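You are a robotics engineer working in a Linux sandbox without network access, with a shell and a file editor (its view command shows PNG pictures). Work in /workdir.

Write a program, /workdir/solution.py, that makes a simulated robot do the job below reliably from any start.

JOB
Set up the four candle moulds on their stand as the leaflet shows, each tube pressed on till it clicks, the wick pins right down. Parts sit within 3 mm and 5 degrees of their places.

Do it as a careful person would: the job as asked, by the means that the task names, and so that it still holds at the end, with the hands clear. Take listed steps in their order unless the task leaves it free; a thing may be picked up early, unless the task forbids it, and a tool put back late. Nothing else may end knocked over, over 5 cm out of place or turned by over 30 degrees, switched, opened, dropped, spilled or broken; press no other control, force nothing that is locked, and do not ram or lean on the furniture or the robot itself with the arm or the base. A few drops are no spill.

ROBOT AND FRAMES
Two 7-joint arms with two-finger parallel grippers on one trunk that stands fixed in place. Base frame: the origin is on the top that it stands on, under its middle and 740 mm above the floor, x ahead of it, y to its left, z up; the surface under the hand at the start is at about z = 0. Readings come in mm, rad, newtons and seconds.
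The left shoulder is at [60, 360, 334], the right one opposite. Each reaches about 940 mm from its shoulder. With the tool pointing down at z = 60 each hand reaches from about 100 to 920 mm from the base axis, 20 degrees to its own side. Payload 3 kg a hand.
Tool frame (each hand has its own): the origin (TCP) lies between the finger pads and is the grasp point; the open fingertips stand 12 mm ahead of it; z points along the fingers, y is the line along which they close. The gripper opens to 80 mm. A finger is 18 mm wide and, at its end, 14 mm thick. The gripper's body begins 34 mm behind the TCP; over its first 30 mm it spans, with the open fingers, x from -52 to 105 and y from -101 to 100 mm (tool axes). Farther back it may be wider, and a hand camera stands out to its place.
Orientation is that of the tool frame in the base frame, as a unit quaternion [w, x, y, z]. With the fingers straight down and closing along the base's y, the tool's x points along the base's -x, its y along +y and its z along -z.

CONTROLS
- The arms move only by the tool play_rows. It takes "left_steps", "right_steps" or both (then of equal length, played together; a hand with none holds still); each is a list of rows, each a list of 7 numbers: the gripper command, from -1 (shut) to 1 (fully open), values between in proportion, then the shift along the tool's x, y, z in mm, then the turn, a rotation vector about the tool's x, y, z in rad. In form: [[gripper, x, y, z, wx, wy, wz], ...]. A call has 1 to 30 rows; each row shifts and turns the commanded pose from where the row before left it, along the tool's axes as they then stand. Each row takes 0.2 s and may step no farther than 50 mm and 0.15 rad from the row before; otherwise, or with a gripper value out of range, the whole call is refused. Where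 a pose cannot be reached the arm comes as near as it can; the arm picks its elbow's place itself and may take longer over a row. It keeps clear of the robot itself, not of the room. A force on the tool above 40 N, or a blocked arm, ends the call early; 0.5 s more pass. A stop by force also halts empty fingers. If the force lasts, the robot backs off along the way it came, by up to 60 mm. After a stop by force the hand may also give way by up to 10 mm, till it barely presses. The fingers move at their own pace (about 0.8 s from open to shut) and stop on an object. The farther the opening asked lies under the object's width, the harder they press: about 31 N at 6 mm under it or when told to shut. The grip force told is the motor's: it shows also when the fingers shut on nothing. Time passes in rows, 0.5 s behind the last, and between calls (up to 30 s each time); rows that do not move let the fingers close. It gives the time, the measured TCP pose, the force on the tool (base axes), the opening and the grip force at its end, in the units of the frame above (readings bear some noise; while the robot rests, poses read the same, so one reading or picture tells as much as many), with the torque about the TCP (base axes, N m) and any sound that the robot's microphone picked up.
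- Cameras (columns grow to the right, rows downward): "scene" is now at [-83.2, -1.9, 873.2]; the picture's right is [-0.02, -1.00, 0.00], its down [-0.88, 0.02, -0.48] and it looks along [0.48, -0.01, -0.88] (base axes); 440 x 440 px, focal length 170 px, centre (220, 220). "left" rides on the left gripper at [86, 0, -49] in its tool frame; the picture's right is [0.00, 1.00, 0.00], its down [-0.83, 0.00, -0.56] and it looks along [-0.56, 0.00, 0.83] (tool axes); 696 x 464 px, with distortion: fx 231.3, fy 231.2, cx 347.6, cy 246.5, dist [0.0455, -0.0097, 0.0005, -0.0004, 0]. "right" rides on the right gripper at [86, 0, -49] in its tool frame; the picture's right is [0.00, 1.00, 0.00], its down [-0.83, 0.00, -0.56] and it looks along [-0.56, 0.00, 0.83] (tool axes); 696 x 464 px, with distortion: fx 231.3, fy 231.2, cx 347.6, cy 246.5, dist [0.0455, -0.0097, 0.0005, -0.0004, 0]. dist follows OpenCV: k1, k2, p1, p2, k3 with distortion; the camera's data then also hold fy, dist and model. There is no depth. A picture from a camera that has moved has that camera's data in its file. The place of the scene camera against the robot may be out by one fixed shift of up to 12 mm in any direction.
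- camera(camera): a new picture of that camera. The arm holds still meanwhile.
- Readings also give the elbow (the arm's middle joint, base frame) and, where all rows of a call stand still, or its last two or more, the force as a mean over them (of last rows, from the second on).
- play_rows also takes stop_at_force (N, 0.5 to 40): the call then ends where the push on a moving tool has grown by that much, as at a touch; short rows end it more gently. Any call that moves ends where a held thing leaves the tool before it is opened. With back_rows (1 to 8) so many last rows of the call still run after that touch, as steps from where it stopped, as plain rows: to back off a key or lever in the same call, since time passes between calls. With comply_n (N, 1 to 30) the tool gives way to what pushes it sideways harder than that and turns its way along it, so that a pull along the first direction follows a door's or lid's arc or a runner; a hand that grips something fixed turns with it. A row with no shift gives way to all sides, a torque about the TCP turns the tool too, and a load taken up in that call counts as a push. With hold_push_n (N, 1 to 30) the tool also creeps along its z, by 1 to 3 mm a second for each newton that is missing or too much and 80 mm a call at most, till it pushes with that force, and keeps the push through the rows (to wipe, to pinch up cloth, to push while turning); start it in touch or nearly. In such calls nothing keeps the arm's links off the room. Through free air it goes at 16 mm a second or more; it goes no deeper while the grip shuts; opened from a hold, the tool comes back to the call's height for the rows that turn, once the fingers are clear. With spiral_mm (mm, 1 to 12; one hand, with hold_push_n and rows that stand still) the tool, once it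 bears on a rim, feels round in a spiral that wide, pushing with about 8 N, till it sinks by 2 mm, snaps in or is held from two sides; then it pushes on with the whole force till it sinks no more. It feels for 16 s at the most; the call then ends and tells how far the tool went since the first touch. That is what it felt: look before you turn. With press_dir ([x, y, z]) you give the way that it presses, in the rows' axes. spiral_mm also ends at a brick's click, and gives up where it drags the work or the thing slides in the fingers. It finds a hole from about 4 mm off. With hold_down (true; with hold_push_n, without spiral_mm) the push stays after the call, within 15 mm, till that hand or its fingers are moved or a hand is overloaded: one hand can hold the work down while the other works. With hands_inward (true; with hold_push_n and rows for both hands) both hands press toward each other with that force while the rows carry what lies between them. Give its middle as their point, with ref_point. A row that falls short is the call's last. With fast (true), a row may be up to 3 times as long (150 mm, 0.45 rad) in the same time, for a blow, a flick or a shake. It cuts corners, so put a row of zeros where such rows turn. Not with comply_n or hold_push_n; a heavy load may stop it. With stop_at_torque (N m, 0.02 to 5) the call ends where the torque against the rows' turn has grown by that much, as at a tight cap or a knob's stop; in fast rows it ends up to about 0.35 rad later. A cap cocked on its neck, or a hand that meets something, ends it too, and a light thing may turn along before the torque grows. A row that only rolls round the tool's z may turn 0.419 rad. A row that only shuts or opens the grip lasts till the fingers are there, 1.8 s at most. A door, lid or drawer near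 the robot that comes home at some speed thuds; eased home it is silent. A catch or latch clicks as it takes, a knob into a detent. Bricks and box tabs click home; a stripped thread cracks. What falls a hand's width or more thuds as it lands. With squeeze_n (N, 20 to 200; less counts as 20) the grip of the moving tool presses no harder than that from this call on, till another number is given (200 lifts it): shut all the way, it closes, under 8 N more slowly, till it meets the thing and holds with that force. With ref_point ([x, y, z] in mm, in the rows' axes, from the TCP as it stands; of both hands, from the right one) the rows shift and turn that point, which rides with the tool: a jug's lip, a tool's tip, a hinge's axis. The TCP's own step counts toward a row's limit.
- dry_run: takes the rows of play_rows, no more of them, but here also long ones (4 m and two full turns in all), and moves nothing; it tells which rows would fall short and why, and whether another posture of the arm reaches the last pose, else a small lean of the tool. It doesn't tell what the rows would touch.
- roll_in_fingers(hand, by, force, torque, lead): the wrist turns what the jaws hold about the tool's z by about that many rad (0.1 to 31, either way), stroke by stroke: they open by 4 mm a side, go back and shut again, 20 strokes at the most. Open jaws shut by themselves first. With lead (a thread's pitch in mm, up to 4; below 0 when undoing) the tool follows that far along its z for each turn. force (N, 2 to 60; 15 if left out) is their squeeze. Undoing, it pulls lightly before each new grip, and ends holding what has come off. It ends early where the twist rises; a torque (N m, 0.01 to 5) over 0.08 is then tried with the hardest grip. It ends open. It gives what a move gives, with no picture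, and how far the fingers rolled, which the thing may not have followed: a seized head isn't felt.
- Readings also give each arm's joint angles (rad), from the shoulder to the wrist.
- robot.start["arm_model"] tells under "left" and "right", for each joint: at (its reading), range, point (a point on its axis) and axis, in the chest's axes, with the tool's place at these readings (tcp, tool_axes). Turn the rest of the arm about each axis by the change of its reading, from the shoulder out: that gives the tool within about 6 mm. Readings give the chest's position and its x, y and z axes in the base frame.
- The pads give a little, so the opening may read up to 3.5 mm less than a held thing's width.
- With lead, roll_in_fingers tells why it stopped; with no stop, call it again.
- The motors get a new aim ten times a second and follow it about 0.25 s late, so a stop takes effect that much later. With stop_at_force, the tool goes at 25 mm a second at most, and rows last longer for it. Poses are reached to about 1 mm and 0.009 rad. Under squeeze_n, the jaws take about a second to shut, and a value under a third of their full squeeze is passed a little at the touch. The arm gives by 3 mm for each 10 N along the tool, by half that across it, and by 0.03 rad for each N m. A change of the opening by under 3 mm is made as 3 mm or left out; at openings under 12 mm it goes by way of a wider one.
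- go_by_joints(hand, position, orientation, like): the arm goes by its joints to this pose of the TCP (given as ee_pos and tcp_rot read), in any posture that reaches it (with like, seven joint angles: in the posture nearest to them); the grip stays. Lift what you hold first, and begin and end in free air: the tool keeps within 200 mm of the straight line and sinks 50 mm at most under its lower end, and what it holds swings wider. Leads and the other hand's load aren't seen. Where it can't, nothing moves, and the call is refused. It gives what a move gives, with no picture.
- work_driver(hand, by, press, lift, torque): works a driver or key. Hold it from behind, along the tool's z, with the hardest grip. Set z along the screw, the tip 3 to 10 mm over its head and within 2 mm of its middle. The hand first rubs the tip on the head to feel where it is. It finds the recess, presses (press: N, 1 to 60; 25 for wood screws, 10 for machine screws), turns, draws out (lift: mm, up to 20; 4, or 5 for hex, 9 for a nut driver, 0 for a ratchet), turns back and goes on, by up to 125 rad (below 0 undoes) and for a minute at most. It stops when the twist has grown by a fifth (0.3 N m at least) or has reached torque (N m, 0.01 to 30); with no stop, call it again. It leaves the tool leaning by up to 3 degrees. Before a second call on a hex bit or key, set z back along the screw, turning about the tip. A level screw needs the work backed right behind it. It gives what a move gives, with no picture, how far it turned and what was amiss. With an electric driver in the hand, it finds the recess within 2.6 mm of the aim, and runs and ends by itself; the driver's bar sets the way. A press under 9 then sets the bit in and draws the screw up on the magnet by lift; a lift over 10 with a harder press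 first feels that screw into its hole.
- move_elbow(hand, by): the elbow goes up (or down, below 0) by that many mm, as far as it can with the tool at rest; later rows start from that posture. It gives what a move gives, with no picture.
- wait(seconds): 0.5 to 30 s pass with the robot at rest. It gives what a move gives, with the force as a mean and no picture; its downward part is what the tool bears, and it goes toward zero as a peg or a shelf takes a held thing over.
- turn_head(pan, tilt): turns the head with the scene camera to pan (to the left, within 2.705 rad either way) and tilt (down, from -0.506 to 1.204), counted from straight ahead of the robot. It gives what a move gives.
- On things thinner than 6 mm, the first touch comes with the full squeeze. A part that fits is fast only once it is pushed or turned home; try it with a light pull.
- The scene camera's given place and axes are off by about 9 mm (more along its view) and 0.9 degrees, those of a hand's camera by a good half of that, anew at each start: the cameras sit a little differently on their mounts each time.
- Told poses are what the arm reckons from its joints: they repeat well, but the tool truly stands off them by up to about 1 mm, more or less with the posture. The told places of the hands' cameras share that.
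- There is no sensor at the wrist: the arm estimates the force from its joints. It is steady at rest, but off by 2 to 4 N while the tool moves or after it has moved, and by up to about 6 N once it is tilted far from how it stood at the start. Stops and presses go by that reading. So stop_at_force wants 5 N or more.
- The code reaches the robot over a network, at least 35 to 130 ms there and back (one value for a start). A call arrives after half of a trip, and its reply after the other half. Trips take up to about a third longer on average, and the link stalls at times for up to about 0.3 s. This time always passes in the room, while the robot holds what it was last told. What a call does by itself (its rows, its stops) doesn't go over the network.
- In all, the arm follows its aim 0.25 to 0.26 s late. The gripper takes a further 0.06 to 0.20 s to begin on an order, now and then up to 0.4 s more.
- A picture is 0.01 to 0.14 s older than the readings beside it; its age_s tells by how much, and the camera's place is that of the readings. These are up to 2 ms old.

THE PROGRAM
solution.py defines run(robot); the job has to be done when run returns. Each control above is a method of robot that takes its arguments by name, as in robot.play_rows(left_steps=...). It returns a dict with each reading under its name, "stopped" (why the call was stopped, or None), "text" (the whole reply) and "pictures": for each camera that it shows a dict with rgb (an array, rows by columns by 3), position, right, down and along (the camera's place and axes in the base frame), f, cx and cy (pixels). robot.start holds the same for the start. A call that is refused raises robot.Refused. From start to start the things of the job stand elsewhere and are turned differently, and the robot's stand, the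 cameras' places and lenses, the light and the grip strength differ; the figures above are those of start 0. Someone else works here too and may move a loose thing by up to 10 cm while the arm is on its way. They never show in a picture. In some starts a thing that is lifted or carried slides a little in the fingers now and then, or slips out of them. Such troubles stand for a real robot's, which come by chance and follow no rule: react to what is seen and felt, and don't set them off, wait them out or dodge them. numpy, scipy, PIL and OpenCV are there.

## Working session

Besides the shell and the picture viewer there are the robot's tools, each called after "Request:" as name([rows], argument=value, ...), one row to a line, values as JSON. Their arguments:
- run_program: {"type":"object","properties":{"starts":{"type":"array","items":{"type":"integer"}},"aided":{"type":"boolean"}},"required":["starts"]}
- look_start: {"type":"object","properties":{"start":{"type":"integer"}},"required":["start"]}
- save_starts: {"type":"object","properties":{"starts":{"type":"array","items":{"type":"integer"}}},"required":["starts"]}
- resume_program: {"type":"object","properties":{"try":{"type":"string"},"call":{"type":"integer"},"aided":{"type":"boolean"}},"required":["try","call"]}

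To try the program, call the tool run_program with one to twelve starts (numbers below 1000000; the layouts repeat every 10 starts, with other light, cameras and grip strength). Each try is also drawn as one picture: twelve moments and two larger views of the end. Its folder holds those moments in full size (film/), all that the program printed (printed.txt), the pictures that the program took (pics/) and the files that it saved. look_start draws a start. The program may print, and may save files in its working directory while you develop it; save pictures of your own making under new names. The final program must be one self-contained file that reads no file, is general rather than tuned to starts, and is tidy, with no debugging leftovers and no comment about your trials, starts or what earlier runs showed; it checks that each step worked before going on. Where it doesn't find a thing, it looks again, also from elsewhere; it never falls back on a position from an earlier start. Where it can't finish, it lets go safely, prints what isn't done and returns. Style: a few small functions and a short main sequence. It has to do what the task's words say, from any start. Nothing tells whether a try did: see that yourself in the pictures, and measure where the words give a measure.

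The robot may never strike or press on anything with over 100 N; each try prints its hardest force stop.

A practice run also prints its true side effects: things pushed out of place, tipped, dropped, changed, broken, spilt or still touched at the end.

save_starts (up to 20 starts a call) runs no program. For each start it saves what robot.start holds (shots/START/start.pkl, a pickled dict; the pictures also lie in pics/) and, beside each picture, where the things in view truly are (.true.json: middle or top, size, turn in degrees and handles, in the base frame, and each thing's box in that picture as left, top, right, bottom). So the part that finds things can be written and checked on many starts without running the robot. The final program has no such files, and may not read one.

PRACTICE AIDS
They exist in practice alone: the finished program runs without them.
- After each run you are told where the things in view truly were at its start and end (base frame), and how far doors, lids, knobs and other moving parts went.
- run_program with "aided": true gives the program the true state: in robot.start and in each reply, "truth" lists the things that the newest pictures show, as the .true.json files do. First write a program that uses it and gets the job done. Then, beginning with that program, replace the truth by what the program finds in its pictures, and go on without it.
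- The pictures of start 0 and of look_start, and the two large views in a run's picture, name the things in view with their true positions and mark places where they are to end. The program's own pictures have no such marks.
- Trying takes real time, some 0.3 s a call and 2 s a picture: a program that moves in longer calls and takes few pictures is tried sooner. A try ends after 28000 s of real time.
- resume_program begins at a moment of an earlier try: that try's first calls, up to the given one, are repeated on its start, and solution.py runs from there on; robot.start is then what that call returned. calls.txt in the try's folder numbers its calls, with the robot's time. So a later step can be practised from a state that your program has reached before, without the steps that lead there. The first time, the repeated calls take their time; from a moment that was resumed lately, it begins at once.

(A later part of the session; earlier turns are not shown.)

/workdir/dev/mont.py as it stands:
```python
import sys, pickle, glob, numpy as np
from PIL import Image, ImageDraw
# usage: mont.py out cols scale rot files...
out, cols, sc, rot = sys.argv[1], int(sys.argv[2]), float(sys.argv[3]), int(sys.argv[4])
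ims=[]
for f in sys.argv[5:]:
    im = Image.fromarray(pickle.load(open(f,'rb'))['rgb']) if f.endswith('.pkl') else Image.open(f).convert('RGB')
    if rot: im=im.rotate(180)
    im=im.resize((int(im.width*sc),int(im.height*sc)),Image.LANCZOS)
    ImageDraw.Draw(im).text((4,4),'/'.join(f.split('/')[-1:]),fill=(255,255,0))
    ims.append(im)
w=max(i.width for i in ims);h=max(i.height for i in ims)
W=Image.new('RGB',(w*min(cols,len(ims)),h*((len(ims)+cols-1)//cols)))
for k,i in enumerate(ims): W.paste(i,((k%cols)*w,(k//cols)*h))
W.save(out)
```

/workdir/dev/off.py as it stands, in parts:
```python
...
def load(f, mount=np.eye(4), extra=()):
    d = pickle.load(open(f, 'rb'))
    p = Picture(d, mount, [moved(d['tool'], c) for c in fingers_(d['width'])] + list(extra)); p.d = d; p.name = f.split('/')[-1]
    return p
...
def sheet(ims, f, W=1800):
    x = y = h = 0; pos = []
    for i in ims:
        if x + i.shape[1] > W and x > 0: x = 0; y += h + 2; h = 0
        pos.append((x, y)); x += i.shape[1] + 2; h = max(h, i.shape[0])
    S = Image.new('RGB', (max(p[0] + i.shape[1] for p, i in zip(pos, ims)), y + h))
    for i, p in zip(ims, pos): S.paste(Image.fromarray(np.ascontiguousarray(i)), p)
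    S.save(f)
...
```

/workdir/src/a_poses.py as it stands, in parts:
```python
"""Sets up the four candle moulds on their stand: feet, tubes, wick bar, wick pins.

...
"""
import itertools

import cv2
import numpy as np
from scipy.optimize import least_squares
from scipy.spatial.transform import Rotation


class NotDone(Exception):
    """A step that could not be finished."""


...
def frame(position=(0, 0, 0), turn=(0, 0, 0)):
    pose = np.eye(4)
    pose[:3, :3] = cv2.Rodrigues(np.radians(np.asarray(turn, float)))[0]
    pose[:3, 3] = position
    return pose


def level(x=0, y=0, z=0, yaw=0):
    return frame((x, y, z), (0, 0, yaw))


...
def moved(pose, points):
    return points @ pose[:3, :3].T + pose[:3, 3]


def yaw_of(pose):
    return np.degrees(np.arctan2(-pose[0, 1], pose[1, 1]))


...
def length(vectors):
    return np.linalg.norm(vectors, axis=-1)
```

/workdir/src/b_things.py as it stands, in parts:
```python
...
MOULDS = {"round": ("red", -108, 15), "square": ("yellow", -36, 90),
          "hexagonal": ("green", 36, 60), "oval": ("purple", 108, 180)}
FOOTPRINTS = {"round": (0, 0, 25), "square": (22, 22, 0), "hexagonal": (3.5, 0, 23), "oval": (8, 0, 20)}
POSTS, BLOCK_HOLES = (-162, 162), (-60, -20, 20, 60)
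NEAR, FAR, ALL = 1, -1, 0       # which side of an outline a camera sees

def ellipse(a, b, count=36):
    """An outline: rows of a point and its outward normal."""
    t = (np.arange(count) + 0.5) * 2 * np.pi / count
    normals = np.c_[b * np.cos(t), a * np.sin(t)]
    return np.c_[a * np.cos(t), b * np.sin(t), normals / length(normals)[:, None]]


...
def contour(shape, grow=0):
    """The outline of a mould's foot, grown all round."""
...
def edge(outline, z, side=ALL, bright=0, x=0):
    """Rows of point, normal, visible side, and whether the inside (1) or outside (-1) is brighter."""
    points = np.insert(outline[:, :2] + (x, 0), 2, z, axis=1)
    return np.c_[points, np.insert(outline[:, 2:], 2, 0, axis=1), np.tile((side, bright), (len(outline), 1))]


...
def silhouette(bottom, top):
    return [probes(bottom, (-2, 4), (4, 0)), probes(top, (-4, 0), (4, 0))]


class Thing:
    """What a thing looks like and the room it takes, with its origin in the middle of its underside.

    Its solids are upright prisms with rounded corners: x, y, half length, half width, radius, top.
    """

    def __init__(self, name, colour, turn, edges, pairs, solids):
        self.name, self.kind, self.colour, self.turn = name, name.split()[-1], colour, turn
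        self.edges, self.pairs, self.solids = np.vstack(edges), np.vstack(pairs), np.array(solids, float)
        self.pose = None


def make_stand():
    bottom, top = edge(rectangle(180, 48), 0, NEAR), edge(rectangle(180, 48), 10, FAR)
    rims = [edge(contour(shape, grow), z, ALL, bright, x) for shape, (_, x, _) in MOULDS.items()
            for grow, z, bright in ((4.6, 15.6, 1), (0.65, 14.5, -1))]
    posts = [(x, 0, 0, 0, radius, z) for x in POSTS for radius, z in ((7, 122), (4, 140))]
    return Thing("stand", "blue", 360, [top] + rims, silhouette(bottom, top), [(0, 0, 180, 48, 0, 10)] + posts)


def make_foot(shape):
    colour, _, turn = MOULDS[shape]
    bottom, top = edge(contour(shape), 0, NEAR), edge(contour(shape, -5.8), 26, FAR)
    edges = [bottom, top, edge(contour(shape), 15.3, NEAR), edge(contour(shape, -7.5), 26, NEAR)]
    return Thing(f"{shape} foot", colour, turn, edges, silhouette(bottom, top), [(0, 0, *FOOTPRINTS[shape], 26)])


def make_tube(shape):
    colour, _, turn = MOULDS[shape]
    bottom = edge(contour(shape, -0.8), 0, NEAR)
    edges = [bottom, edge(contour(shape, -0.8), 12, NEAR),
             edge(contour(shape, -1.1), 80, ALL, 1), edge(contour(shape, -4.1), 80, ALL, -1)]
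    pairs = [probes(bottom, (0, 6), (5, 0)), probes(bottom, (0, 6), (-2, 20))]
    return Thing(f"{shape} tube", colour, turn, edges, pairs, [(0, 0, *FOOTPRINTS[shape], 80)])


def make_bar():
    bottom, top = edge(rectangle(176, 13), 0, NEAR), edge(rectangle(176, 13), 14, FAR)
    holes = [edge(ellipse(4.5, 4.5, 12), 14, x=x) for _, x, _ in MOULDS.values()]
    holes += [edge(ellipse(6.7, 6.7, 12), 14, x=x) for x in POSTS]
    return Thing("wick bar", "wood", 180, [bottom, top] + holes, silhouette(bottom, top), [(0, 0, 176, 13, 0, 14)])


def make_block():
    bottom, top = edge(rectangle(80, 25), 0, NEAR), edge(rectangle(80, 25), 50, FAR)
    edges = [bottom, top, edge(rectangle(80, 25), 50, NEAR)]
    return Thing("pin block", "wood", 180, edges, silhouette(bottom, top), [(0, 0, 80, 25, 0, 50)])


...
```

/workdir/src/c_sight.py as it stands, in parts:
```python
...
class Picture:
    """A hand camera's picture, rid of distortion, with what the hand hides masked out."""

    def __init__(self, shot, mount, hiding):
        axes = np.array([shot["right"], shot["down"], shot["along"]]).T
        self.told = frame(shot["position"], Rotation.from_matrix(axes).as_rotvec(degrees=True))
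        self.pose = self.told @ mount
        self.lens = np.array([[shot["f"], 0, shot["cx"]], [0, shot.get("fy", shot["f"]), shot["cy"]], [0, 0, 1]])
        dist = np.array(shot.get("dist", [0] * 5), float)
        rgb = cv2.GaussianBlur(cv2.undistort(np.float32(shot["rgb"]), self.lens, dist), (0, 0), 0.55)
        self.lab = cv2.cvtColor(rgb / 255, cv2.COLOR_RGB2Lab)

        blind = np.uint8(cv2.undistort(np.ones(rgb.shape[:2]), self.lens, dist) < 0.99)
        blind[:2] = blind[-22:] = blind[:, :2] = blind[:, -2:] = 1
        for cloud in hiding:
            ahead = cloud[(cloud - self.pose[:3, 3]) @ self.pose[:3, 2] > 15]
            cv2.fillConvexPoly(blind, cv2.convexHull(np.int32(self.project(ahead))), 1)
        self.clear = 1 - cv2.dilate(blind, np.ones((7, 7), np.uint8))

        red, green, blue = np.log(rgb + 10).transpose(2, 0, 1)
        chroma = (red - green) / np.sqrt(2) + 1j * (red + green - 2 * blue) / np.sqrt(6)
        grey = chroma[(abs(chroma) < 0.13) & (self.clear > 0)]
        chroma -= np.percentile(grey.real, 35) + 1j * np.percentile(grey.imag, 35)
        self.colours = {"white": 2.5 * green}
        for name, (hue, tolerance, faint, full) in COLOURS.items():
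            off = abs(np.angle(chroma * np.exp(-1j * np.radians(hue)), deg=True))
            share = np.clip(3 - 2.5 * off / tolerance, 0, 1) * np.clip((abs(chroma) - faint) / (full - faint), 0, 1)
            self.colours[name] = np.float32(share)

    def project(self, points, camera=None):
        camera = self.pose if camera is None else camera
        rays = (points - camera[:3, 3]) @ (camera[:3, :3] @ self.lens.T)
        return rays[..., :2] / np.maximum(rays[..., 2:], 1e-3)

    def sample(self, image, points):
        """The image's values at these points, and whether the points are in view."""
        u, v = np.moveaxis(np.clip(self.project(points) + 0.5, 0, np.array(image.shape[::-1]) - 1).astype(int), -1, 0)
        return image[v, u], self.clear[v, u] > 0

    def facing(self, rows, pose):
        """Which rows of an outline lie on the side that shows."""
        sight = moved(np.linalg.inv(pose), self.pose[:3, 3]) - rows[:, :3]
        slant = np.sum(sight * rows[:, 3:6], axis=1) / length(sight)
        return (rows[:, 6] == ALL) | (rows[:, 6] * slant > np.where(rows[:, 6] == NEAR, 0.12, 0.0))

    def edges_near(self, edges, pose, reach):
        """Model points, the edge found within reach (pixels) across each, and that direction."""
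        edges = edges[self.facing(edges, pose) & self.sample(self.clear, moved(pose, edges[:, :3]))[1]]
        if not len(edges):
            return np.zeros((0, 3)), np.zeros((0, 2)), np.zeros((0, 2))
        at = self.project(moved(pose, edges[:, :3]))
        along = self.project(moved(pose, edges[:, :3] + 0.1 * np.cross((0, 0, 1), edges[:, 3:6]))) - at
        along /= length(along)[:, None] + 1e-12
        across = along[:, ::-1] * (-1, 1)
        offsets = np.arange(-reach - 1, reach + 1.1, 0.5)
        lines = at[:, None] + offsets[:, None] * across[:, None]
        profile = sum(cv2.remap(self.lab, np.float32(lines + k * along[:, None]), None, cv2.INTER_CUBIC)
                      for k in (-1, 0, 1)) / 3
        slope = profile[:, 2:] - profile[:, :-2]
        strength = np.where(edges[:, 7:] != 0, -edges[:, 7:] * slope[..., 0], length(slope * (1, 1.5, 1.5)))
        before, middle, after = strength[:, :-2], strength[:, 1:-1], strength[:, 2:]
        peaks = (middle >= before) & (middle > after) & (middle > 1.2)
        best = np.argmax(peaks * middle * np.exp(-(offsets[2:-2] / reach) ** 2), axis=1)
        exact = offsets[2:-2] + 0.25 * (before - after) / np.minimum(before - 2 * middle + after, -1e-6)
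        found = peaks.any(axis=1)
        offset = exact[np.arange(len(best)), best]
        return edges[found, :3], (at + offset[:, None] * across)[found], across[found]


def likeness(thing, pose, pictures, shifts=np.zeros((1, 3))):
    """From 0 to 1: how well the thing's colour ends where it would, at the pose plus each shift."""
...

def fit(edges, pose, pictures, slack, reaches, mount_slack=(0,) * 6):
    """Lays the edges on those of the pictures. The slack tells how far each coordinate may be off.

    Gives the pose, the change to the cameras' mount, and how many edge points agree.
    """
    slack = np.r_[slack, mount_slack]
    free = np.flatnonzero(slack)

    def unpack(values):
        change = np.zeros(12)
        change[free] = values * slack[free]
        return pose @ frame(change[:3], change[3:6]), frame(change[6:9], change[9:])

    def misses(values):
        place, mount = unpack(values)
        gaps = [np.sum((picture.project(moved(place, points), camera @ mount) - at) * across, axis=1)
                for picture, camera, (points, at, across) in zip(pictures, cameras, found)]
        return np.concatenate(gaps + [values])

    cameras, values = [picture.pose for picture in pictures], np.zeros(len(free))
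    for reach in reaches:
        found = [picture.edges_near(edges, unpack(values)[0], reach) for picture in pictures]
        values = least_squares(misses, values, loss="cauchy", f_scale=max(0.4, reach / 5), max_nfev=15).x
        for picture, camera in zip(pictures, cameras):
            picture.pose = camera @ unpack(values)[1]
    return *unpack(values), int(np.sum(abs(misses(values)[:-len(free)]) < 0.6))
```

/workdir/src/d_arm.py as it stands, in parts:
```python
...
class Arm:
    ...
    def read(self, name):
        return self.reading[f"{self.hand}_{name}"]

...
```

View /workdir/start0/pics/000_scene.png

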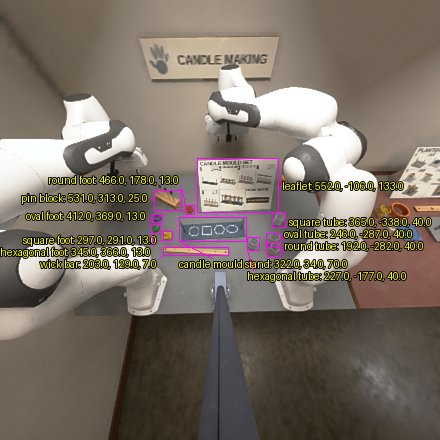

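```bash
cd /workdir; cut -c1-250 runs/008_start0/log.txt | head -90; python dev/mont.py v/m.png 3 0.85 1 runs/008_start0/p{00,01,02,03,07,08,09,10,13}_*.pkl
```

```text
square foot [([297.0, 291.0, 13.0], -84.0, 0, [0.0, 26.0])]
grip 43.4
lift False 43.4 (['stopped in row 2 (right hand): the force on the tool passed its limit at 40 N (the readings are from after the stop); the commanded pose is now the measured one'], [])
[([319.0, 69.0, 38.0], 2.0, 0, [25.0, 51.0])]
foot (0, 0, 0) False [-0.2  0.3  5.5] [0.3 0.  0.1] [0.3, 0.6, 2.4] []
foot (1, 0, 0) False [1.1 0.5 5.5] [-0.2 -0.   0.1] [1.6, 0.2, 1.0] []
foot (-1, 0, 0) False [-0.2  0.2  5.5] [-0.2 -0.   0.1] [0.4, 0.9, 0.7] []
foot (0, 1, 0) False [-0.2  1.9  5.4] [ 0.2 -0.2  0.1] [-0.8, -0.8, 1.9] []
foot (0, -1, 0) False [-0.  -0.8  5.7] [-0.1 -0.2  0.3] [0.3, -0.2, 1.0] []
foot (2, 0, 0) False [2.  0.2 5.5] [-0.1  0.2  0.1] [1.1, 0.3, 1.5] []
foot (-2, 0, 0) False [-2.5  0.8  5.4] [0.1 0.1 0.1] [-1.1, 0.0, -0.2] []
foot (0, 2, 0) False [0.4 2.7 5.2] [ 0.1  0.1 -0.5] [0.1, -3.2, 2.2] []
foot (0, -2, 0) False [ 1.3 -1.5  5.2] [ 0.  -0.3  0.1] [-0.9, -1.2, 2.3] []
foot (0, 0, 3) False [ 0.5 -0.2  5.4] [-0.1  0.1 -3.1] [0.6, -0.9, 0.9] []
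foot (3, 0, 0) False [ 3.3 -0.1  5.4] [-0.1  0.1  0.1] [0.0, -0.1, 1.3] []
foot (0, 3, 0) False [1.  3.  5.3] [-0.2  0.3 -0.2] [-0.1, -0.7, 1.4] []
[([321.0, 72.0, 41.0], 3.0, 1, [28.0, 55.0])] [([324.0, 16.0, 70.0], -88.0, 0, [0.0, 140.0])]
foot (2.5, 2.5, 0) False [2.6 2.9 5.4] [ 0.2  0.2 -0.2] [-0.5, 0.7, 1.4] []
spiral [2.4 9.6 5.3] [ 0.  -0.2 -0.5] [-2.9, 1.0, 8.9] (['the right tool went since the first touch: [-0.4, 6.5, 0.0]'], ['the right tool went since the first touch'])
[([322.0, 78.0, 29.0], 3.0, 0, [16.0, 42.0])] [([324.0, 16.0, 70.0], -88.0, 0, [0.0, 140.0])]
[([322.0, 78.0, 29.0], 3.0, 0, [16.0, 42.0])] [([324.0, 16.0, 70.0], -88.0, 0, [0.0, 140.0])]
square tube [([365.0, -338.0, 40.0], -111.0, 0, [0.0, 80.0])]
grip 41.9
lift True 41.9 ([], [])
[([320.0, 70.0, 87.0], -88.0, 0, [47.0, 127.0])]
tube (0, 0, 0) False [ 0.5  0.7 16.3] [ 0.  -0.2 -0.1] [0.1, -2.0, 7.1] []
tube (1, 0, 0) False [ 1.7  0.4 15.7] [0.2 0.  0.1] [-1.4, 0.3, 1.9] []
tube (-1, 0, 0) False [-1.4 -0.6 15.8] [-0.1 -0.2  0.3] [-0.3, -0.3, 1.5] []
tube (0, 1, 0) False [-0.5  0.6 15.5] [-0.4  0.2 -0.1] [-0.6, -0.3, 4.0] []
tube (0, -1, 0) False [-0.4 -2.1 15.2] [0.1 0.6 0.3] [-1.4, -1.1, 4.3] []
tube (2, 0, 0) False [ 0.9 -0.8 14.8] [ 0.1  0.2 -0.2] [-0.2, -0.9, 1.8] []
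tube (-2, 0, 0) False [-2.3  0.1 14.9] [ 0.1 -0.1  0.3] [-0.6, -0.1, 2.8] []
tube (0, 2, 0) False [ 0.1  1.2 14.7] [-0.   0.3 -0.1] [-1.7, -0.1, 2.0] []
tube (0, -2, 0) False [-0.5 -1.6 14.6] [ 0.  -0.2 -0.1] [-1.2, -1.9, 3.1] []
tube (0, 0, 3) False [ 0.6 -0.7 15.1] [-0.4  0.6 -3.1] [-1.6, -2.7, 4.8] []
tube (3, 0, 0) False [ 3.2 -0.6 14.6] [-0.1  0.4 -0.1] [-1.4, 0.2, 4.2] []
tube (0, 3, 0) False [ 0.1  2.7 14.6] [-0.1  0.2 -0.1] [0.3, 0.1, 1.5] []
[([320.0, 72.0, 97.0], -87.0, 1, [56.0, 137.0])] [([322.0, 85.0, 29.0], 1.0, 0, [16.0, 42.0])] [([324.0, 16.0, 70.0], -88.0, 0, [0.0, 140.0])]
tube (0, 0, 0) False [ 0.4 -0.6 14.4] [ 0.  -0.3 -0.2] [-0.7, 2.0, 0.8] []
press [-0.3 -0.6 14.6] [-0.4  0.1 -0.1] [-1.2, -1.3, 3.4] ([], [])
press [-0.2 -0.6 14.5] [-0.4  0.1 -0.1] [-1.6, -2.2, 6.1] ([], [])
press [-0.2 -0.5 14.5] [-0.4  0.1 -0.1] [-2.4, -3.1, 8.6] ([], [])
press [-0.2 -0.5 14.5] [-0.4  0.1 -0.1] [-2.4, -2.8, 8.4] ([], [])
press [-0.  -0.2 14.5] [-0.3 -0.  -0.1] [-2.5, -3.5, 11.1] ([], [])
press [ 0.1 -0.4 14.4] [-0.3 -0.2 -0.2] [-2.9, -2.8, 13.6] ([], [])
press [ 0.2 -0.4 14.4] [-0.3 -0.2 -0.2] [-3.6, -3.3, 16.4] ([], [])
press [-0.  -0.3 14.3] [-0.2 -0.3 -0.2] [-2.5, -3.7, 18.8] ([], [])
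press [ 0.2 -0.3 14.3] [-0.3 -0.3 -0.2] [-4.5, -4.4, 21.8] ([], [])
press [ 0.2 -0.2 14.3] [-0.2 -0.3 -0.2] [-3.0, -4.9, 24.3] ([], [])
press [ 0.2 -0.1 14.3] [-0.2 -0.3 -0.2] [-3.3, -5.8, 26.8] ([], [])
press [ 0.4  0.1 14.2] [-0.2 -0.3 -0.2] [-4.0, -6.7, 29.4] ([], [])
press [ 0.5  0.2 14.2] [-0.2 -0.3 -0.2] [-4.3, -7.5, 32.1] ([], [])
press [ 0.6  0.4 14.1] [-0.2 -0.3 -0.2] [-4.9, -8.2, 34.8] ([], [])
[([324.0, 9.0, 37.0], 94.0, 90, [16.0, 58.0])] [([322.0, 83.0, 29.0], 1.0, 0, [16.0, 42.0])] [([324.0, 16.0, 70.0], -88.0, 0, [0.0, 140.0])]
wick bar [([203.0, 129.0, 7.0], -95.0, 0, [0.0, 14.0])]
grip 25.7
lift True 25.7 ([], [])
[([322.0, 33.0, 158.0], -88.0, 0, [151.0, 166.0])]
bar (0, 0, 0) False [0.  0.2 9.9] [-0.3 -0.3 -0.1] [-0.9, 0.6, 1.8] []
    [([321.0, 34.0, 139.0], -87.0, 3, [121.0, 156.0])]
bar (1.5, 0, 0) False [1.8 0.4 9.9] [ 0.2 -0.3 -0.1] [0.2, -0.7, 2.9] []
    [([323.0, 34.0, 139.0], -87.0, 3, [121.0, 156.0])]
bar (-1.5, 0, 0) False [-1.8  0.7  9.8] [ 0.2 -0.2 -0.2] [-0.1, 1.1, 3.0] []
    [([320.0, 34.0, 138.0], -87.0, 3, [121.0, 156.0])]
bar (0, 1.5, 0) False [0.3 2.  8.5] [ 0.  -0.3  0.3] [0.5, 1.6, 0.7] []
    [([322.0, 36.0, 137.0], -88.0, 5, [116.0, 158.0])]
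bar (0, -1.5, 0) False [ 0.1 -0.5 13.6] [-0.   0.2  0.1] [0.3, 0.4, 0.4] []
    [([322.0, 33.0, 143.0], -87.0, 2, [129.0, 156.0])]
bar (3, 0, 0) False [2.9 0.6 9.9] [ 0.  -0.2  0. ] [1.7, -0.5, 1.4] []
    [([325.0, 35.0, 139.0], -87.0, 3, [121.0, 156.0])]
bar (-3, 0, 0) False [-3.2  1.   9.3] [ 0.1 -0.2 -0.1] [-1.2, 0.5, 1.4] []
    [([318.0, 35.0, 138.0], -87.0, 4, [120.0, 156.0])]
bar (0, 3, 0) True [-0.4  2.9 -1.4] [ 0.  -0.2 -0.4] [-0.1, -0.1, 3.0] []
    [([321.0, 37.0, 127.0], -87.0, 8, [96.0, 159.0])]
bar (0, -3, 0) False [ 0.1 -2.   8.3] [-0.1  0.2  0. ] [-1.4, 0.7, 0.8] []
    [([321.0, 32.0, 137.0], -87.0, 4, [118.0, 157.0])]
bar (0, 0, 1) True [ 0.4  0.6 -1.4] [ 0.4 -0.2 -1. ] [-1.5, -1.0, 2.6] []
    [([322.0, 35.0, 128.0], -86.0, 8, [96.0, 159.0])]
bar (0, 0, -1) True [ 0.  -0.3 -2. ] [-0.1 -0.4  0.9] [0.8, -0.4, 1.7] []
    [([321.0, 35.0, 127.0], -88.0, 8, [95.0, 159.0])]
bar (0, 0, 0) True [-0.5  0.1 -1.1] [ 0.2  0.1 -0.4] [0.4, 0.8, 2.5] []
[([323.0, 22.0, 86.0], -85.0, 22, [12.0, 160.0])] [([324.0, 12.0, 70.0], -88.0, 0, [0.0, 140.0])]
[([564.0, 365.0, 77.0], -122.0, 1, [6.0, 147.0]), ([543.0, 331.0, 77.0], -122.0, 1, [6.0, 147.0]), ([522.0, 296.0, 77.0], -122.0, 1, [6.0, 147.0]), ([501.0, 262.0, 77.0], -122.0, 1, [6.0, 147.0])]
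grip 14.9
True ([], []) 14.9
[([564.0, 365.0, 77.0], -121.0, 1, [6.0, 147.0]), ([319.0, 72.0, 218.0], -86.0, 1, [147.0, 288.0]), ([522.0, 297.0, 77.0], -121.0, 1, [6.0, 147.0]), ([501.0, 263.0, 77.0], -121.0, 1, [6.0, 147.0])]
pin (0, 0, 0) False [  0.3   0.5 101.4] [ 0.2 -0.1  0.1] [1.8, 1.0, 1.3] []
    [([564.0, 365.0, 77.0], -121.0, 1, [6.0, 147.0]), ([320.0, 72.0, 185.0], -87.0, 1, [114.0, 255.0]), ([522.0, 297.0, 77.0], -121.0, 1, [6.0, 147.0]), ([501.0, 263.0, 77.0], -121.0, 1, [6.0, 147.0])]
pin (2, 0, 0) True [ 2.500e+00 -1.000e-01  1.009e+02] [ 0.1 -0.1  0.3] [-2.4, 1.5, 2.9] []
    [([564.0, 365.0, 77.0], -121.0, 1, [6.0, 147.0]), ([322.0, 71.0, 184.0], -87.0, 1, [113.0, 255.0]), ([522.0, 297.0, 77.0], -121.0, 1, [6.0, 147.0]), ([501.0, 263.0, 77.0], -121.0, 1, [6.0, 147.0])]
```

View /workdir/v/m.png

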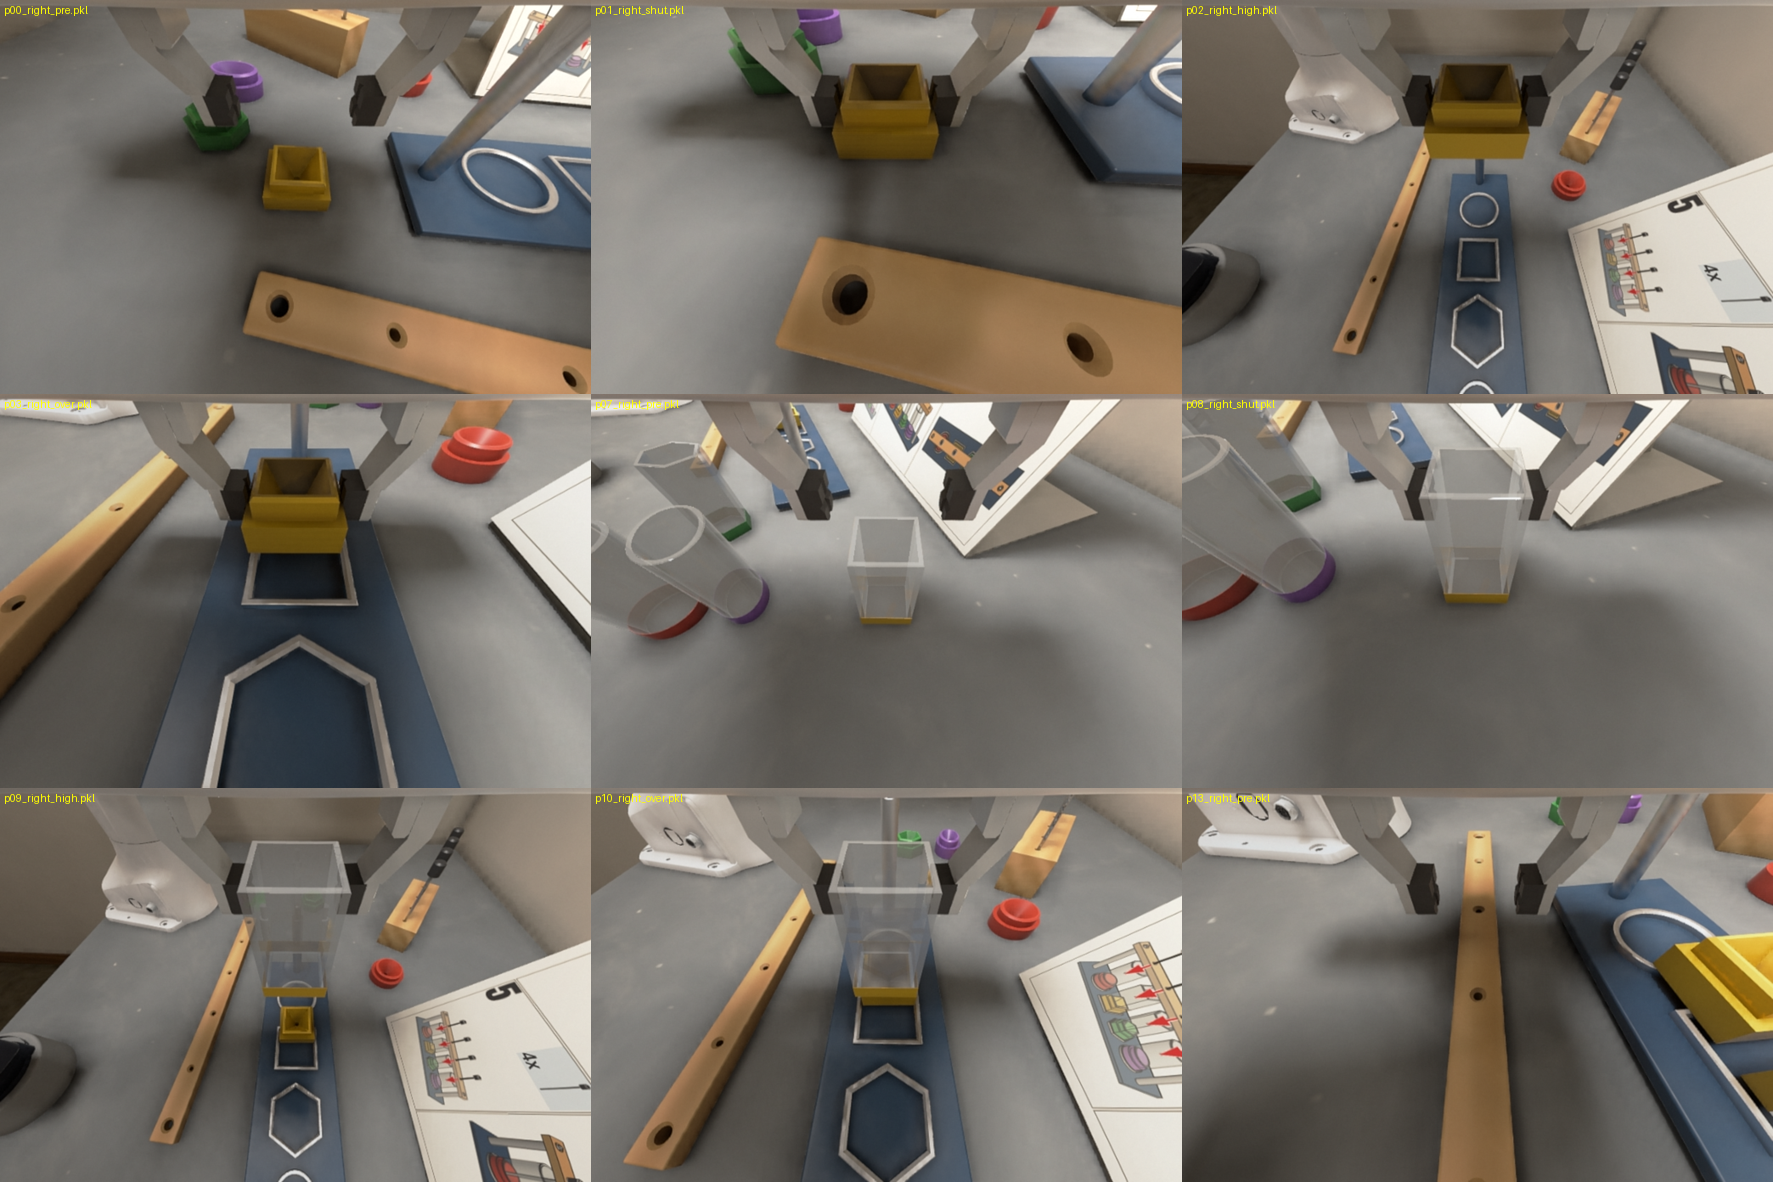

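```bash
cd /workdir; python - <<'E'
exec(open('/workdir/dev/off.py').read())
ims=[]
for f,b,sc in (('p30_left_pre',(228,130,468,464),2.4),('p32_left_over',(268,150,428,400),3.2),('p33_left_side',(268,150,428,400),3.2),('p16_right_side',(0,0,696,464),1.2),('p17_right_over',(0,0,696,464),1.2)):
    d=pickle.load(open(f'runs/008_start0/{f}.pkl','rb'))
    ims.append(cv2.resize(d['rgb'][b[1]:b[3],b[0]:b[2]],None,fx=sc,fy=sc,interpolation=cv2.INTER_CUBIC)[::-1,::-1])
sheet(ims,'v/m.png',1750)
E
```

```text
(no output)
```

View /workdir/v/m.png

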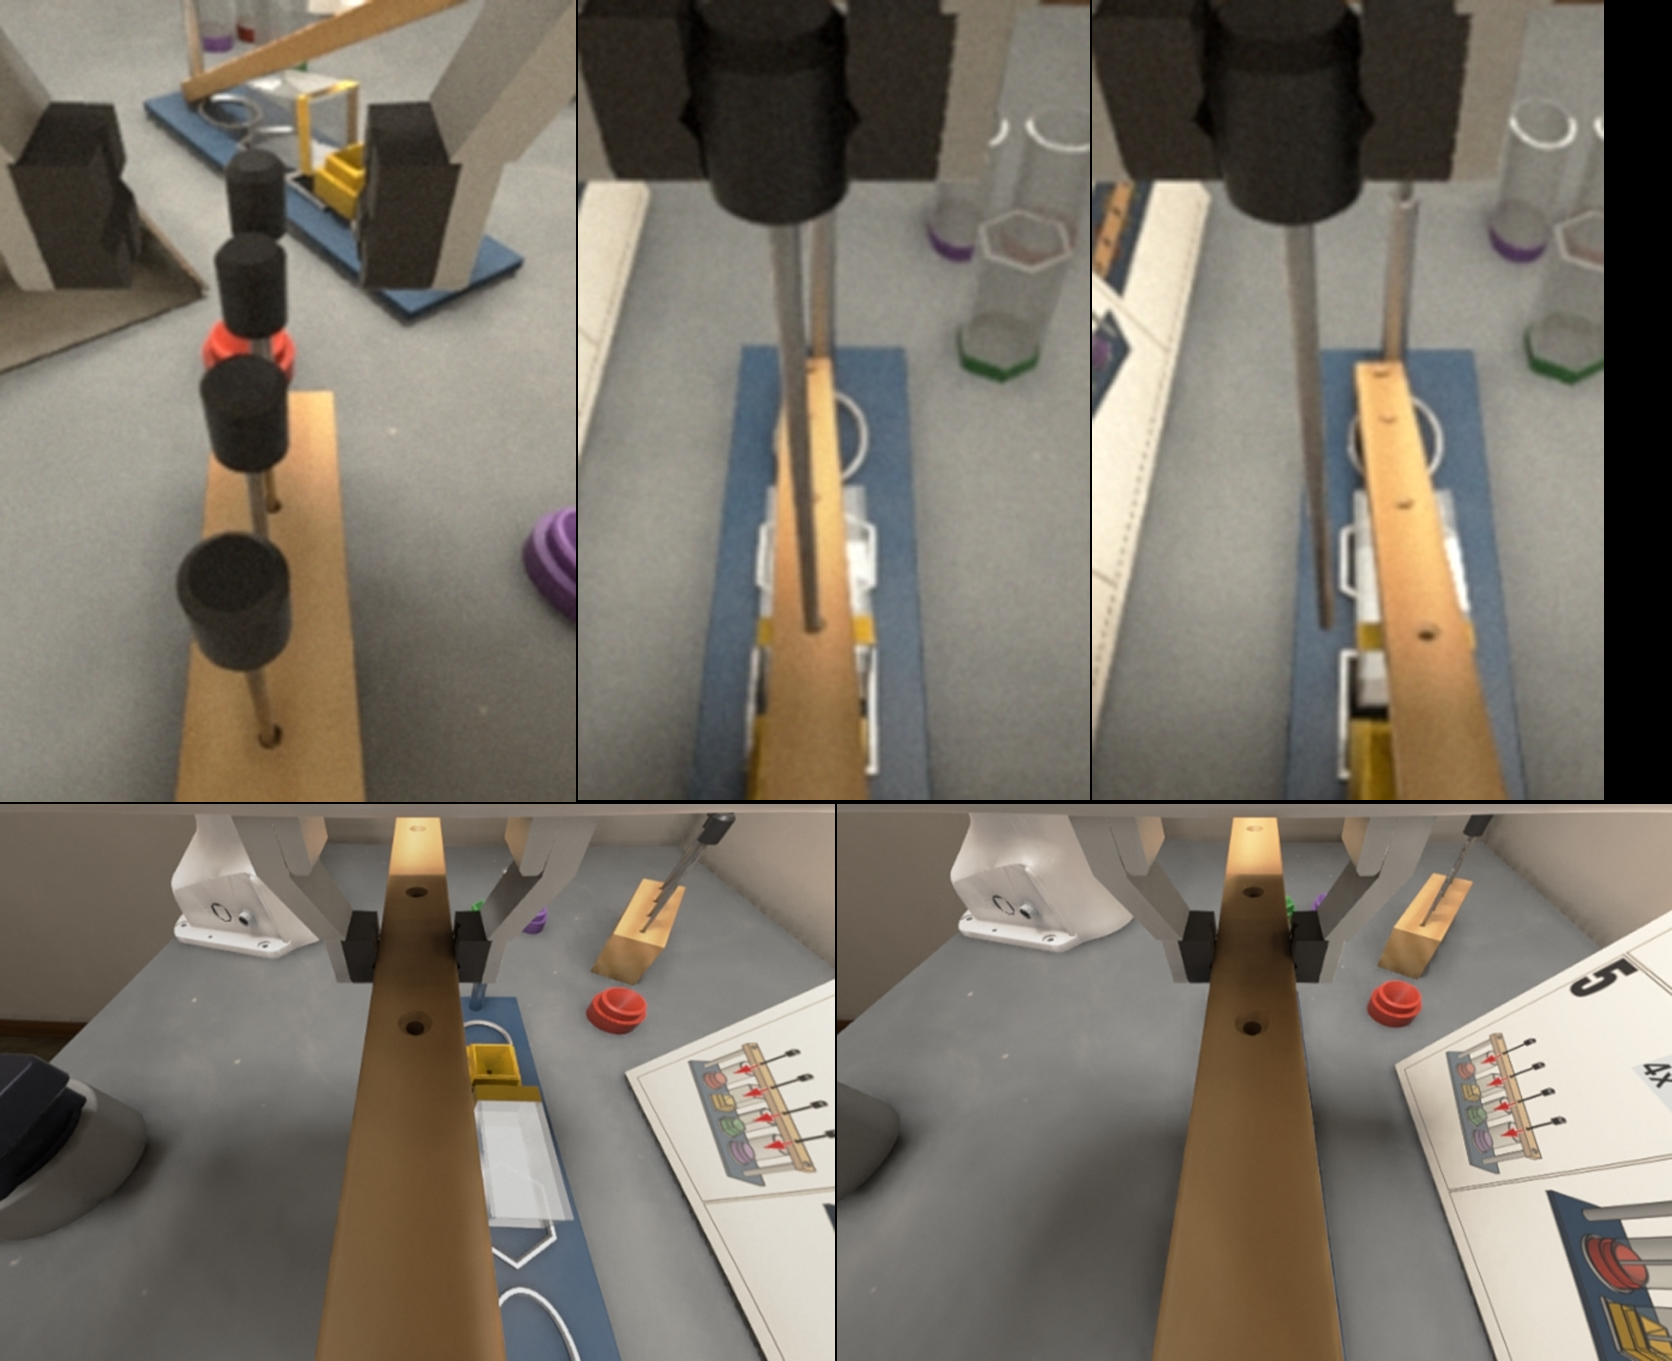

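```bash
cd /workdir; cp -r src src_old0; python - <<'E'
import re
p='src/a_poses.py'; s=open(p).read()
s=s.replace('''import itertools

import cv2
import numpy as np
''','''import itertools
from collections import namedtuple

import cv2
import numpy as np
from numpy.linalg import inv
''').replace('''    """A step that could not be finished."""
''','''    """A step that did not work."""
''').replace('np.linalg.inv(','inv(')
open(p,'w').write(s)

p='src/b_things.py'; s=open(p).read()
s=s.replace('''NEAR, FAR, ALL = 1''','''# Per kind of part: the fingertips' height on it, its seat's height, and how deep it goes into its guide.
TIPS = {"foot": 7, "tube": 59, "bar": 3, "pin": 125}
SEATS = {"foot": 10, "tube": 25.3, "bar": 122, "pin": 13}
DEPTHS = {"foot": 5.6, "tube": 10.7, "bar": 18, "pin": 123}
NEAR, FAR, ALL = 1''')
s=s.replace('''    Its solids are upright prisms with rounded corners: x, y, half length, half width, radius, top.
    """

    def __init__(self, name, colour, turn, edges, pairs, solids):
        self.name, self.kind, self.colour, self.turn = name, name.split()[-1], colour, turn
        self.edges, self.pairs, self.solids = np.vstack(edges), np.vstack(pairs), np.array(solids, float)
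        self.pose = None
''','''    Its solids are upright prisms with rounded corners: x, y, half length, half width, radius, top.
    It stands on the table or rides with a carrier: the stand, the pin block or an arm.
    """

    def __init__(self, name, colour, turn, edges, pairs, solids, slot=0):
        self.name, self.kind, self.colour, self.turn = name, name.split()[-1], colour, turn
        self.edges, self.pairs, self.solids = np.vstack(edges), np.vstack(pairs), np.array(solids, float)
        self.seat = level(slot, 0, SEATS.get(self.kind, 0))
        self.carrier = self.place = None

    @property
    def pose(self):
        return self.carrier.pose @ self.place if self.carrier else self.place

    def put(self, pose, carrier=None):
        self.carrier, self.place = carrier, inv(carrier.pose) @ pose if carrier else pose
''')
s=s.replace('''    colour, _, turn = MOULDS[shape]
    bottom, top = edge(contour(shape), 0, NEAR)''','''    colour, slot, turn = MOULDS[shape]
    bottom, top = edge(contour(shape), 0, NEAR)''').replace('[(0, 0, *FOOTPRINTS[shape], 26)])','[(0, 0, *FOOTPRINTS[shape], 26)], slot)')
s=s.replace('''    colour, _, turn = MOULDS[shape]
    bottom = edge''','''    colour, slot, turn = MOULDS[shape]
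    bottom = edge''').replace('[(0, 0, *FOOTPRINTS[shape], 80)])','[(0, 0, *FOOTPRINTS[shape], 80)], slot)')
s=s.replace('''def make_block():''','''def make_pin(shape):
    bottom, top = edge(ellipse(8, 8, 24), 123, NEAR), edge(ellipse(8, 8, 24), 141, FAR)
    shaft = [edge(np.array([[0, 2.5, 0, 1], [0, -2.5, 0, -1]]), z) for z in range(4, 100, 4)]
    edges = [bottom, top, edge(ellipse(2.5, 2.5, 16), 0, NEAR)] + shaft
    return Thing(f"{shape} mould's pin", "black", 15, edges, silhouette(bottom, top), [(0, 0, 0, 0, 8, 141)],
                 MOULDS[shape][1])


def make_block():''')
open(p,'w').write(s)

p='src/c_sight.py'; s=open(p).read()
s=s.replace('np.linalg.inv(','inv(')
s=s.replace('def __init__(self, shot, mount, hiding):','def __init__(self, shot, mount):')
s=s.replace('''        blind = np.uint8(cv2.undistort(np.ones(rgb.shape[:2]), self.lens, dist) < 0.99)
        blind[:2] = blind[-22:] = blind[:, :2] = blind[:, -2:] = 1
        for cloud in hiding:
            ahead = cloud[(cloud - self.pose[:3, 3]) @ self.pose[:3, 2] > 15]
            cv2.fillConvexPoly(blind, cv2.convexHull(np.int32(self.project(ahead))), 1)
        self.clear = 1 - cv2.dilate(blind, np.ones((7, 7), np.uint8))
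''','''        self.clear = np.uint8(cv2.undistort(np.ones(rgb.shape[:2]), self.lens, dist) > 0.99)
        self.clear[:5] = self.clear[-25:] = self.clear[:, :5] = self.clear[:, -5:] = 0
''').replace('{"white": 2.5 * green}','{"white": 2.5 * green, "black": -2.5 * green}')
s=s.replace('''    def project(self''','''    def hide(self, points):
        """Masks out what a thing with these points covers."""
        ahead = points[(points - self.pose[:3, 3]) @ self.pose[:3, 2] > 15]
        hull = cv2.convexHull(np.int32(self.project(ahead)))
        cv2.fillConvexPoly(self.clear, hull, 0)
        cv2.polylines(self.clear, [hull], True, 0, 7)

    def project(self''')
s=s.replace('''        edges = edges[self.facing(edges, pose) & self.sample(self.clear, moved(pose, edges[:, :3]))[1]]
''','''        edges = self.showing(edges, pose)
''').replace('''    def edges_near(self''','''    def showing(self, edges, pose):
        return edges[self.facing(edges, pose) & self.sample(self.clear, moved(pose, edges[:, :3]))[1]]

    def edges_near(self''')
s=s.replace('''def fit(edges, pose, pictures, slack, reaches, mount_slack=(0,) * 6):
    """Lays the edges on those of the pictures. The slack tells how far each coordinate may be off.

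    Gives the pose, the change to the cameras' mount, and how many edge points agree.
    """
''','''def fit(edges, pose, pictures, slack, reaches, pivot=np.eye(4), mount_slack=(0,) * 6):
    """Lays the edges on those of the pictures, which may also correct the cameras' places.

    The slack tells how far each coordinate of the pivot, a frame on the thing, may be off.
    Gives the pose and the share of the edge points in view that agree with it.
    """
''').replace("return pose @ frame(change[:3], change[3:6]), frame(change[6:9], change[9:])","return pose @ pivot @ frame(change[:3], change[3:6]) @ inv(pivot), frame(change[6:9], change[9:])")
s=s.replace('''    return *unpack(values), int(np.sum(abs(misses(values)[:-len(free)]) < 0.6))
''','''    place = unpack(values)[0]
    in_view = sum(len(picture.showing(edges, place)) for picture in pictures)
    return place, np.sum(abs(misses(values)[:-len(free)]) < 0.6) / max(in_view, 0.2 * len(edges))
''')
open(p,'w').write(s)
E
cat > src/d_room.py <<'E'
# ---------------------------------------------------------------- room for the hand

# Solids as they stand: x, y, yaw, half length, half width, radius, top.
MAST = np.array([(0, 0, 0, 0, 0, 48, 2000), (40, 0, 0, 40, 30, 0, 130)])
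FIXED = np.array([(60, 360, 0, 0, 0, 78, 2000), (60, -360, 0, 0, 0, 78, 2000), *MAST])


def box(x, y, z):
    """Points all over the surface of a box."""
    axes = [np.linspace(low, high, int((high - low) / 9) + 2) for low, high in (x, y, z)]
    points = np.stack(np.meshgrid(*axes), -1).reshape(-1, 3)
    return points[np.isclose(points.T, np.transpose([x, y, z])[..., None]).any(axis=(0, 1))]


BODY = np.vstack([box((-21, 21), (-101, 101), (-70, -34)), box((-31, 31), (-101, 101), (-110, -70)),
                  box((-52, -21), (-17, 17), (-80, -44)), box((28, 80), (-6, 6), (-98, -68)),
                  box((72, 108), (-13, 13), (-82, -48)),
                  *[edge(ellipse(50, 50), z)[:, :3] for z in range(-270, -100, 15)]])


def fingers(opening):
    """Points of either finger, in the tool's frame."""
    inner = opening / 2
    finger = np.vstack([box((-9, 9), (inner, inner + 14), (-8, 12)), box((-10, 10), (inner, inner + 27), (-34, -20))])
    return finger, finger * (1, -1, 1)


def solids_of(things):
    rows = [(*moved(thing.pose, np.array([x, y, 0]))[:2], yaw_of(thing.pose), a, b, radius, top + thing.pose[2, 3])
            for thing in things for x, y, a, b, radius, top in thing.solids]
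    return np.reshape(rows, (-1, 7))


def beside(points, solids):
    """The level distance of each point from each solid, below zero within it."""
    x, y, yaw, a, b, radius, _ = solids.T
    spot = (points[:, :1] - x + 1j * (points[:, 1:2] - y)) * np.exp(-1j * np.radians(yaw))
    along, across = abs(spot.real) - a, abs(spot.imag) - b
    return np.hypot(along.clip(0), across.clip(0)) + np.maximum(along, across).clip(None, 0) - radius


def clearance(points, solids):
    middle = points.mean(axis=0)
    solids = solids[beside(middle[None], solids)[0] < length(points[:, :2] - middle[:2]).max() + 30]
    return np.maximum(beside(points, solids), 1.5 * (points[:, 2:] - solids[:, 6])).min(initial=30)


def safe_height(path, points, solids):
    """The least height of the tool at which its points pass over the solids all along a level path."""
    rises = [(solids[:, 6] + 15 + pose[2, 3] - cloud[:, 2:])[beside(cloud, solids) < 12].max(initial=0)
             for pose in path for cloud in [moved(pose, points)]]
    return max(rises)


E
git mv 2>/dev/null; mv src/d_arm.py src/e_arm.py
cat > dev/off.py <<'E'
import glob, pickle, time, sys
from PIL import Image
import os
exec(''.join(open(f).read() for f in sorted(glob.glob('/workdir/src/*.py'))))
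np.set_printoptions(precision=2, suppress=True, linewidth=170)
def load(f, mount=None):
    d = pickle.load(open(f, 'rb'))
    p = Picture(d, d.get('mount', np.eye(4)) if mount is None else mount); p.d = d; p.name = f.split('/')[-1]
    for c in fingers(d['width']): p.hide(moved(d['tool'], c))
    return p
def truth_of(pics):
    out = {}
    for p in pics:
        for t in p.d['truth'] or []: out[t['name'].replace('candle mould ', '')] = t
    return out
def terr(pose, t, sym=180):
    return np.r_[pose[:2, 3] - t['centre'][:2], (yaw_of(pose) - t['yaw'] + sym / 2) % sym - sym / 2]
def show(p, L, box=None, sc=3, mask=True):
    im = (cv2.cvtColor(p.lab, cv2.COLOR_Lab2RGB) * 255).clip(0, 255).astype(np.uint8)
    if mask: im[p.clear == 0] //= 2
    uv = np.concatenate([p.project(moved(M, E[p.facing(E, M), :3])) for E, M in L] + [np.zeros((0, 2))])
    if box is None:
        ok = uv[(uv > 0).all(1) & (uv < (696, 464)).all(1)]
        if not len(ok): ok = np.array([[340, 230.]])
        lo = np.clip(ok.min(0) - 14, 0, [680, 450]).astype(int); hi = np.clip(ok.max(0) + 14, lo + 10, [696, 464]).astype(int); box = (*lo, *hi)
    im = cv2.resize(im[box[1]:box[3], box[0]:box[2]], None, fx=sc, fy=sc, interpolation=cv2.INTER_CUBIC)
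    for u in uv:
        q = (u - box[:2] + .5) * sc - .5
        if abs(q).max() < 1e4: cv2.circle(im, (int(round(q[0])), int(round(q[1]))), 1 if sc > 1.5 else 0, (0, 255, 255), -1)
    return im[::-1, ::-1]
def sheet(ims, f, W=1800):
    x = y = h = 0; pos = []
    for i in ims:
        if x + i.shape[1] > W and x > 0: x = 0; y += h + 2; h = 0
        pos.append((x, y)); x += i.shape[1] + 2; h = max(h, i.shape[0])
    S = Image.new('RGB', (max(p[0] + i.shape[1] for p, i in zip(pos, ims)), y + h))
    for i, p in zip(ims, pos): S.paste(Image.fromarray(np.ascontiguousarray(i)), p)
    S.save(f)
STARTS = (0, 1, 2, 3, 4, 5, 6, 7, 8, 9, 11, 16)
E
cat > dev/t3.py <<'E'
exec(open('/workdir/dev/off.py').read())
print(len(BODY))
M = pickle.load(open('dev/mounts.pkl', 'rb'))
things = [make_foot(s) for s in MOULDS] + [make_tube(s) for s in MOULDS] + [make_bar(), make_block(), make_stand()]
R = {}
rng = np.random.default_rng(0)
for s in STARTS:
    pics = [load(f, M[s, h][0]) for h in ('left', 'right') for f in sorted(glob.glob(f'runs/007_start{s}/p*{h}*.pkl'))]
    tr = truth_of(pics)
    for t in things:
        P = level(*tr[t.name]['centre'][:2], 0, tr[t.name]['yaw'])
        P, _ = fit(t.edges, P, pics, (2, 2, 0, 0, 0, 2), (2, 2))
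        for p in pics:
            if length(p.pose[:2, 3] - P[:2, 3]) > 260 or len(p.showing(t.edges, P)) < 0.7 * p.facing(t.edges, P).sum(): continue
            a = rng.uniform(0, 6.28); Q = level(70 * np.cos(a), 70 * np.sin(a)) @ P
            row = []
            for X in (P, Q):
                X2, ag = fit(t.edges, X, [p], (2, 2, 0, 0, 0, 2), (2,)); row += [likeness(t, X2, [p])[0], ag]
            R.setdefault(t.name, []).append(row)
for k, v in R.items():
    v = np.array(v); print(f'{k:16s}', len(v), 'like', np.percentile(v[:, 0], [2, 10, 50]), 'edge', np.percentile(v[:, 1], [2, 10, 50]), '| false like', np.percentile(v[:, 2], [50, 90, 100]), 'edge', np.percentile(v[:, 3], [50, 90, 100]))
E
time python dev/t3.py
```

```text
1868
round foot       42 like [0.   0.04 0.81] edge [0.26 0.35 0.49] | false like [0. 0. 0.] edge [0.11 0.26 0.41]
square foot      38 like [0.01 0.11 0.72] edge [0.43 0.45 0.62] | false like [0. 0. 0.] edge [0.13 0.24 0.38]
hexagonal foot   16 like [0.02 0.09 0.41] edge [0.34 0.34 0.42] | false like [0. 0. 0.] edge [0.07 0.28 0.31]
oval foot        16 like [0.07 0.18 0.85] edge [0.28 0.37 0.71] | false like [0. 0. 0.] edge [0.1  0.26 0.29]
round tube       22 like [0.   0.03 0.9 ] edge [0.85 0.87 0.98] | false like [0. 0. 0.] edge [0.02 0.08 0.1 ]
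square tube      24 like [0.   0.   0.52] edge [0.81 0.83 0.96] | false like [0. 0. 0.] edge [0.02 0.08 0.23]
hexagonal tube   60 like [0.   0.1  0.79] edge [0.82 0.87 0.96] | false like [0. 0. 0.] edge [0.05 0.12 0.23]
oval tube        52 like [0.   0.02 0.47] edge [0.62 0.76 0.94] | false like [0. 0. 0.] edge [0.04 0.13 0.2 ]
wick bar         80 like [0.95 0.99 1.  ] edge [0.4  0.41 0.49] | false like [0.   0.01 0.75] edge [0.11 0.25 0.4 ]
pin block        19 like [0.85 0.96 0.99] edge [0.77 0.83 0.94] | false like [0.   0.01 0.95] edge [0.22 0.43 0.51]
stand            149 like [0.8  0.83 0.91] edge [0.63 0.75 0.9 ] | false like [0.04 0.12 0.72] edge [0.07 0.12 0.3 ]
real	0m21.534s
user	0m20.261s
sys	0m1.746s
```

```bash
cd /workdir; cat > dev/t4.py <<'E'
exec(open('/workdir/dev/off.py').read())
M = pickle.load(open('dev/mounts.pkl', 'rb'))
things = [make_foot(s) for s in MOULDS]
C = {}
for s in STARTS:
    pics = [load(f, M[s, h][0]) for h in ('left', 'right') for f in sorted(glob.glob(f'runs/007_start{s}/p*{h}*.pkl'))]
    tr = truth_of(pics)
    for t in things:
        P = level(*tr[t.name]['centre'][:2], 0, tr[t.name]['yaw'])
        for p in pics:
            if len(p.showing(t.edges, P)) < 0.95 * p.facing(t.edges, P).sum(): continue
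            d = length(p.pose[:3, 3] - P[:3, 3])
            if d > 330: continue
            X, ag = fit(t.edges, P, [p], (2, 2, 0, 0, 0, 2), (3, 2))
            C.setdefault(t.name, []).append((d, ag, show(p, [(t.edges, X)], sc=4.5)))
ims = []
for k, v in C.items():
    v.sort(key=lambda r: r[0]); print(k, [(int(a), round(b, 2)) for a, b, _ in v[:5]]); ims += [r[2] for r in v[:5]]
sheet(ims, 'v/m.png')
E
python dev/t4.py
```

```text
square foot [(325, np.float64(0.51))]
```

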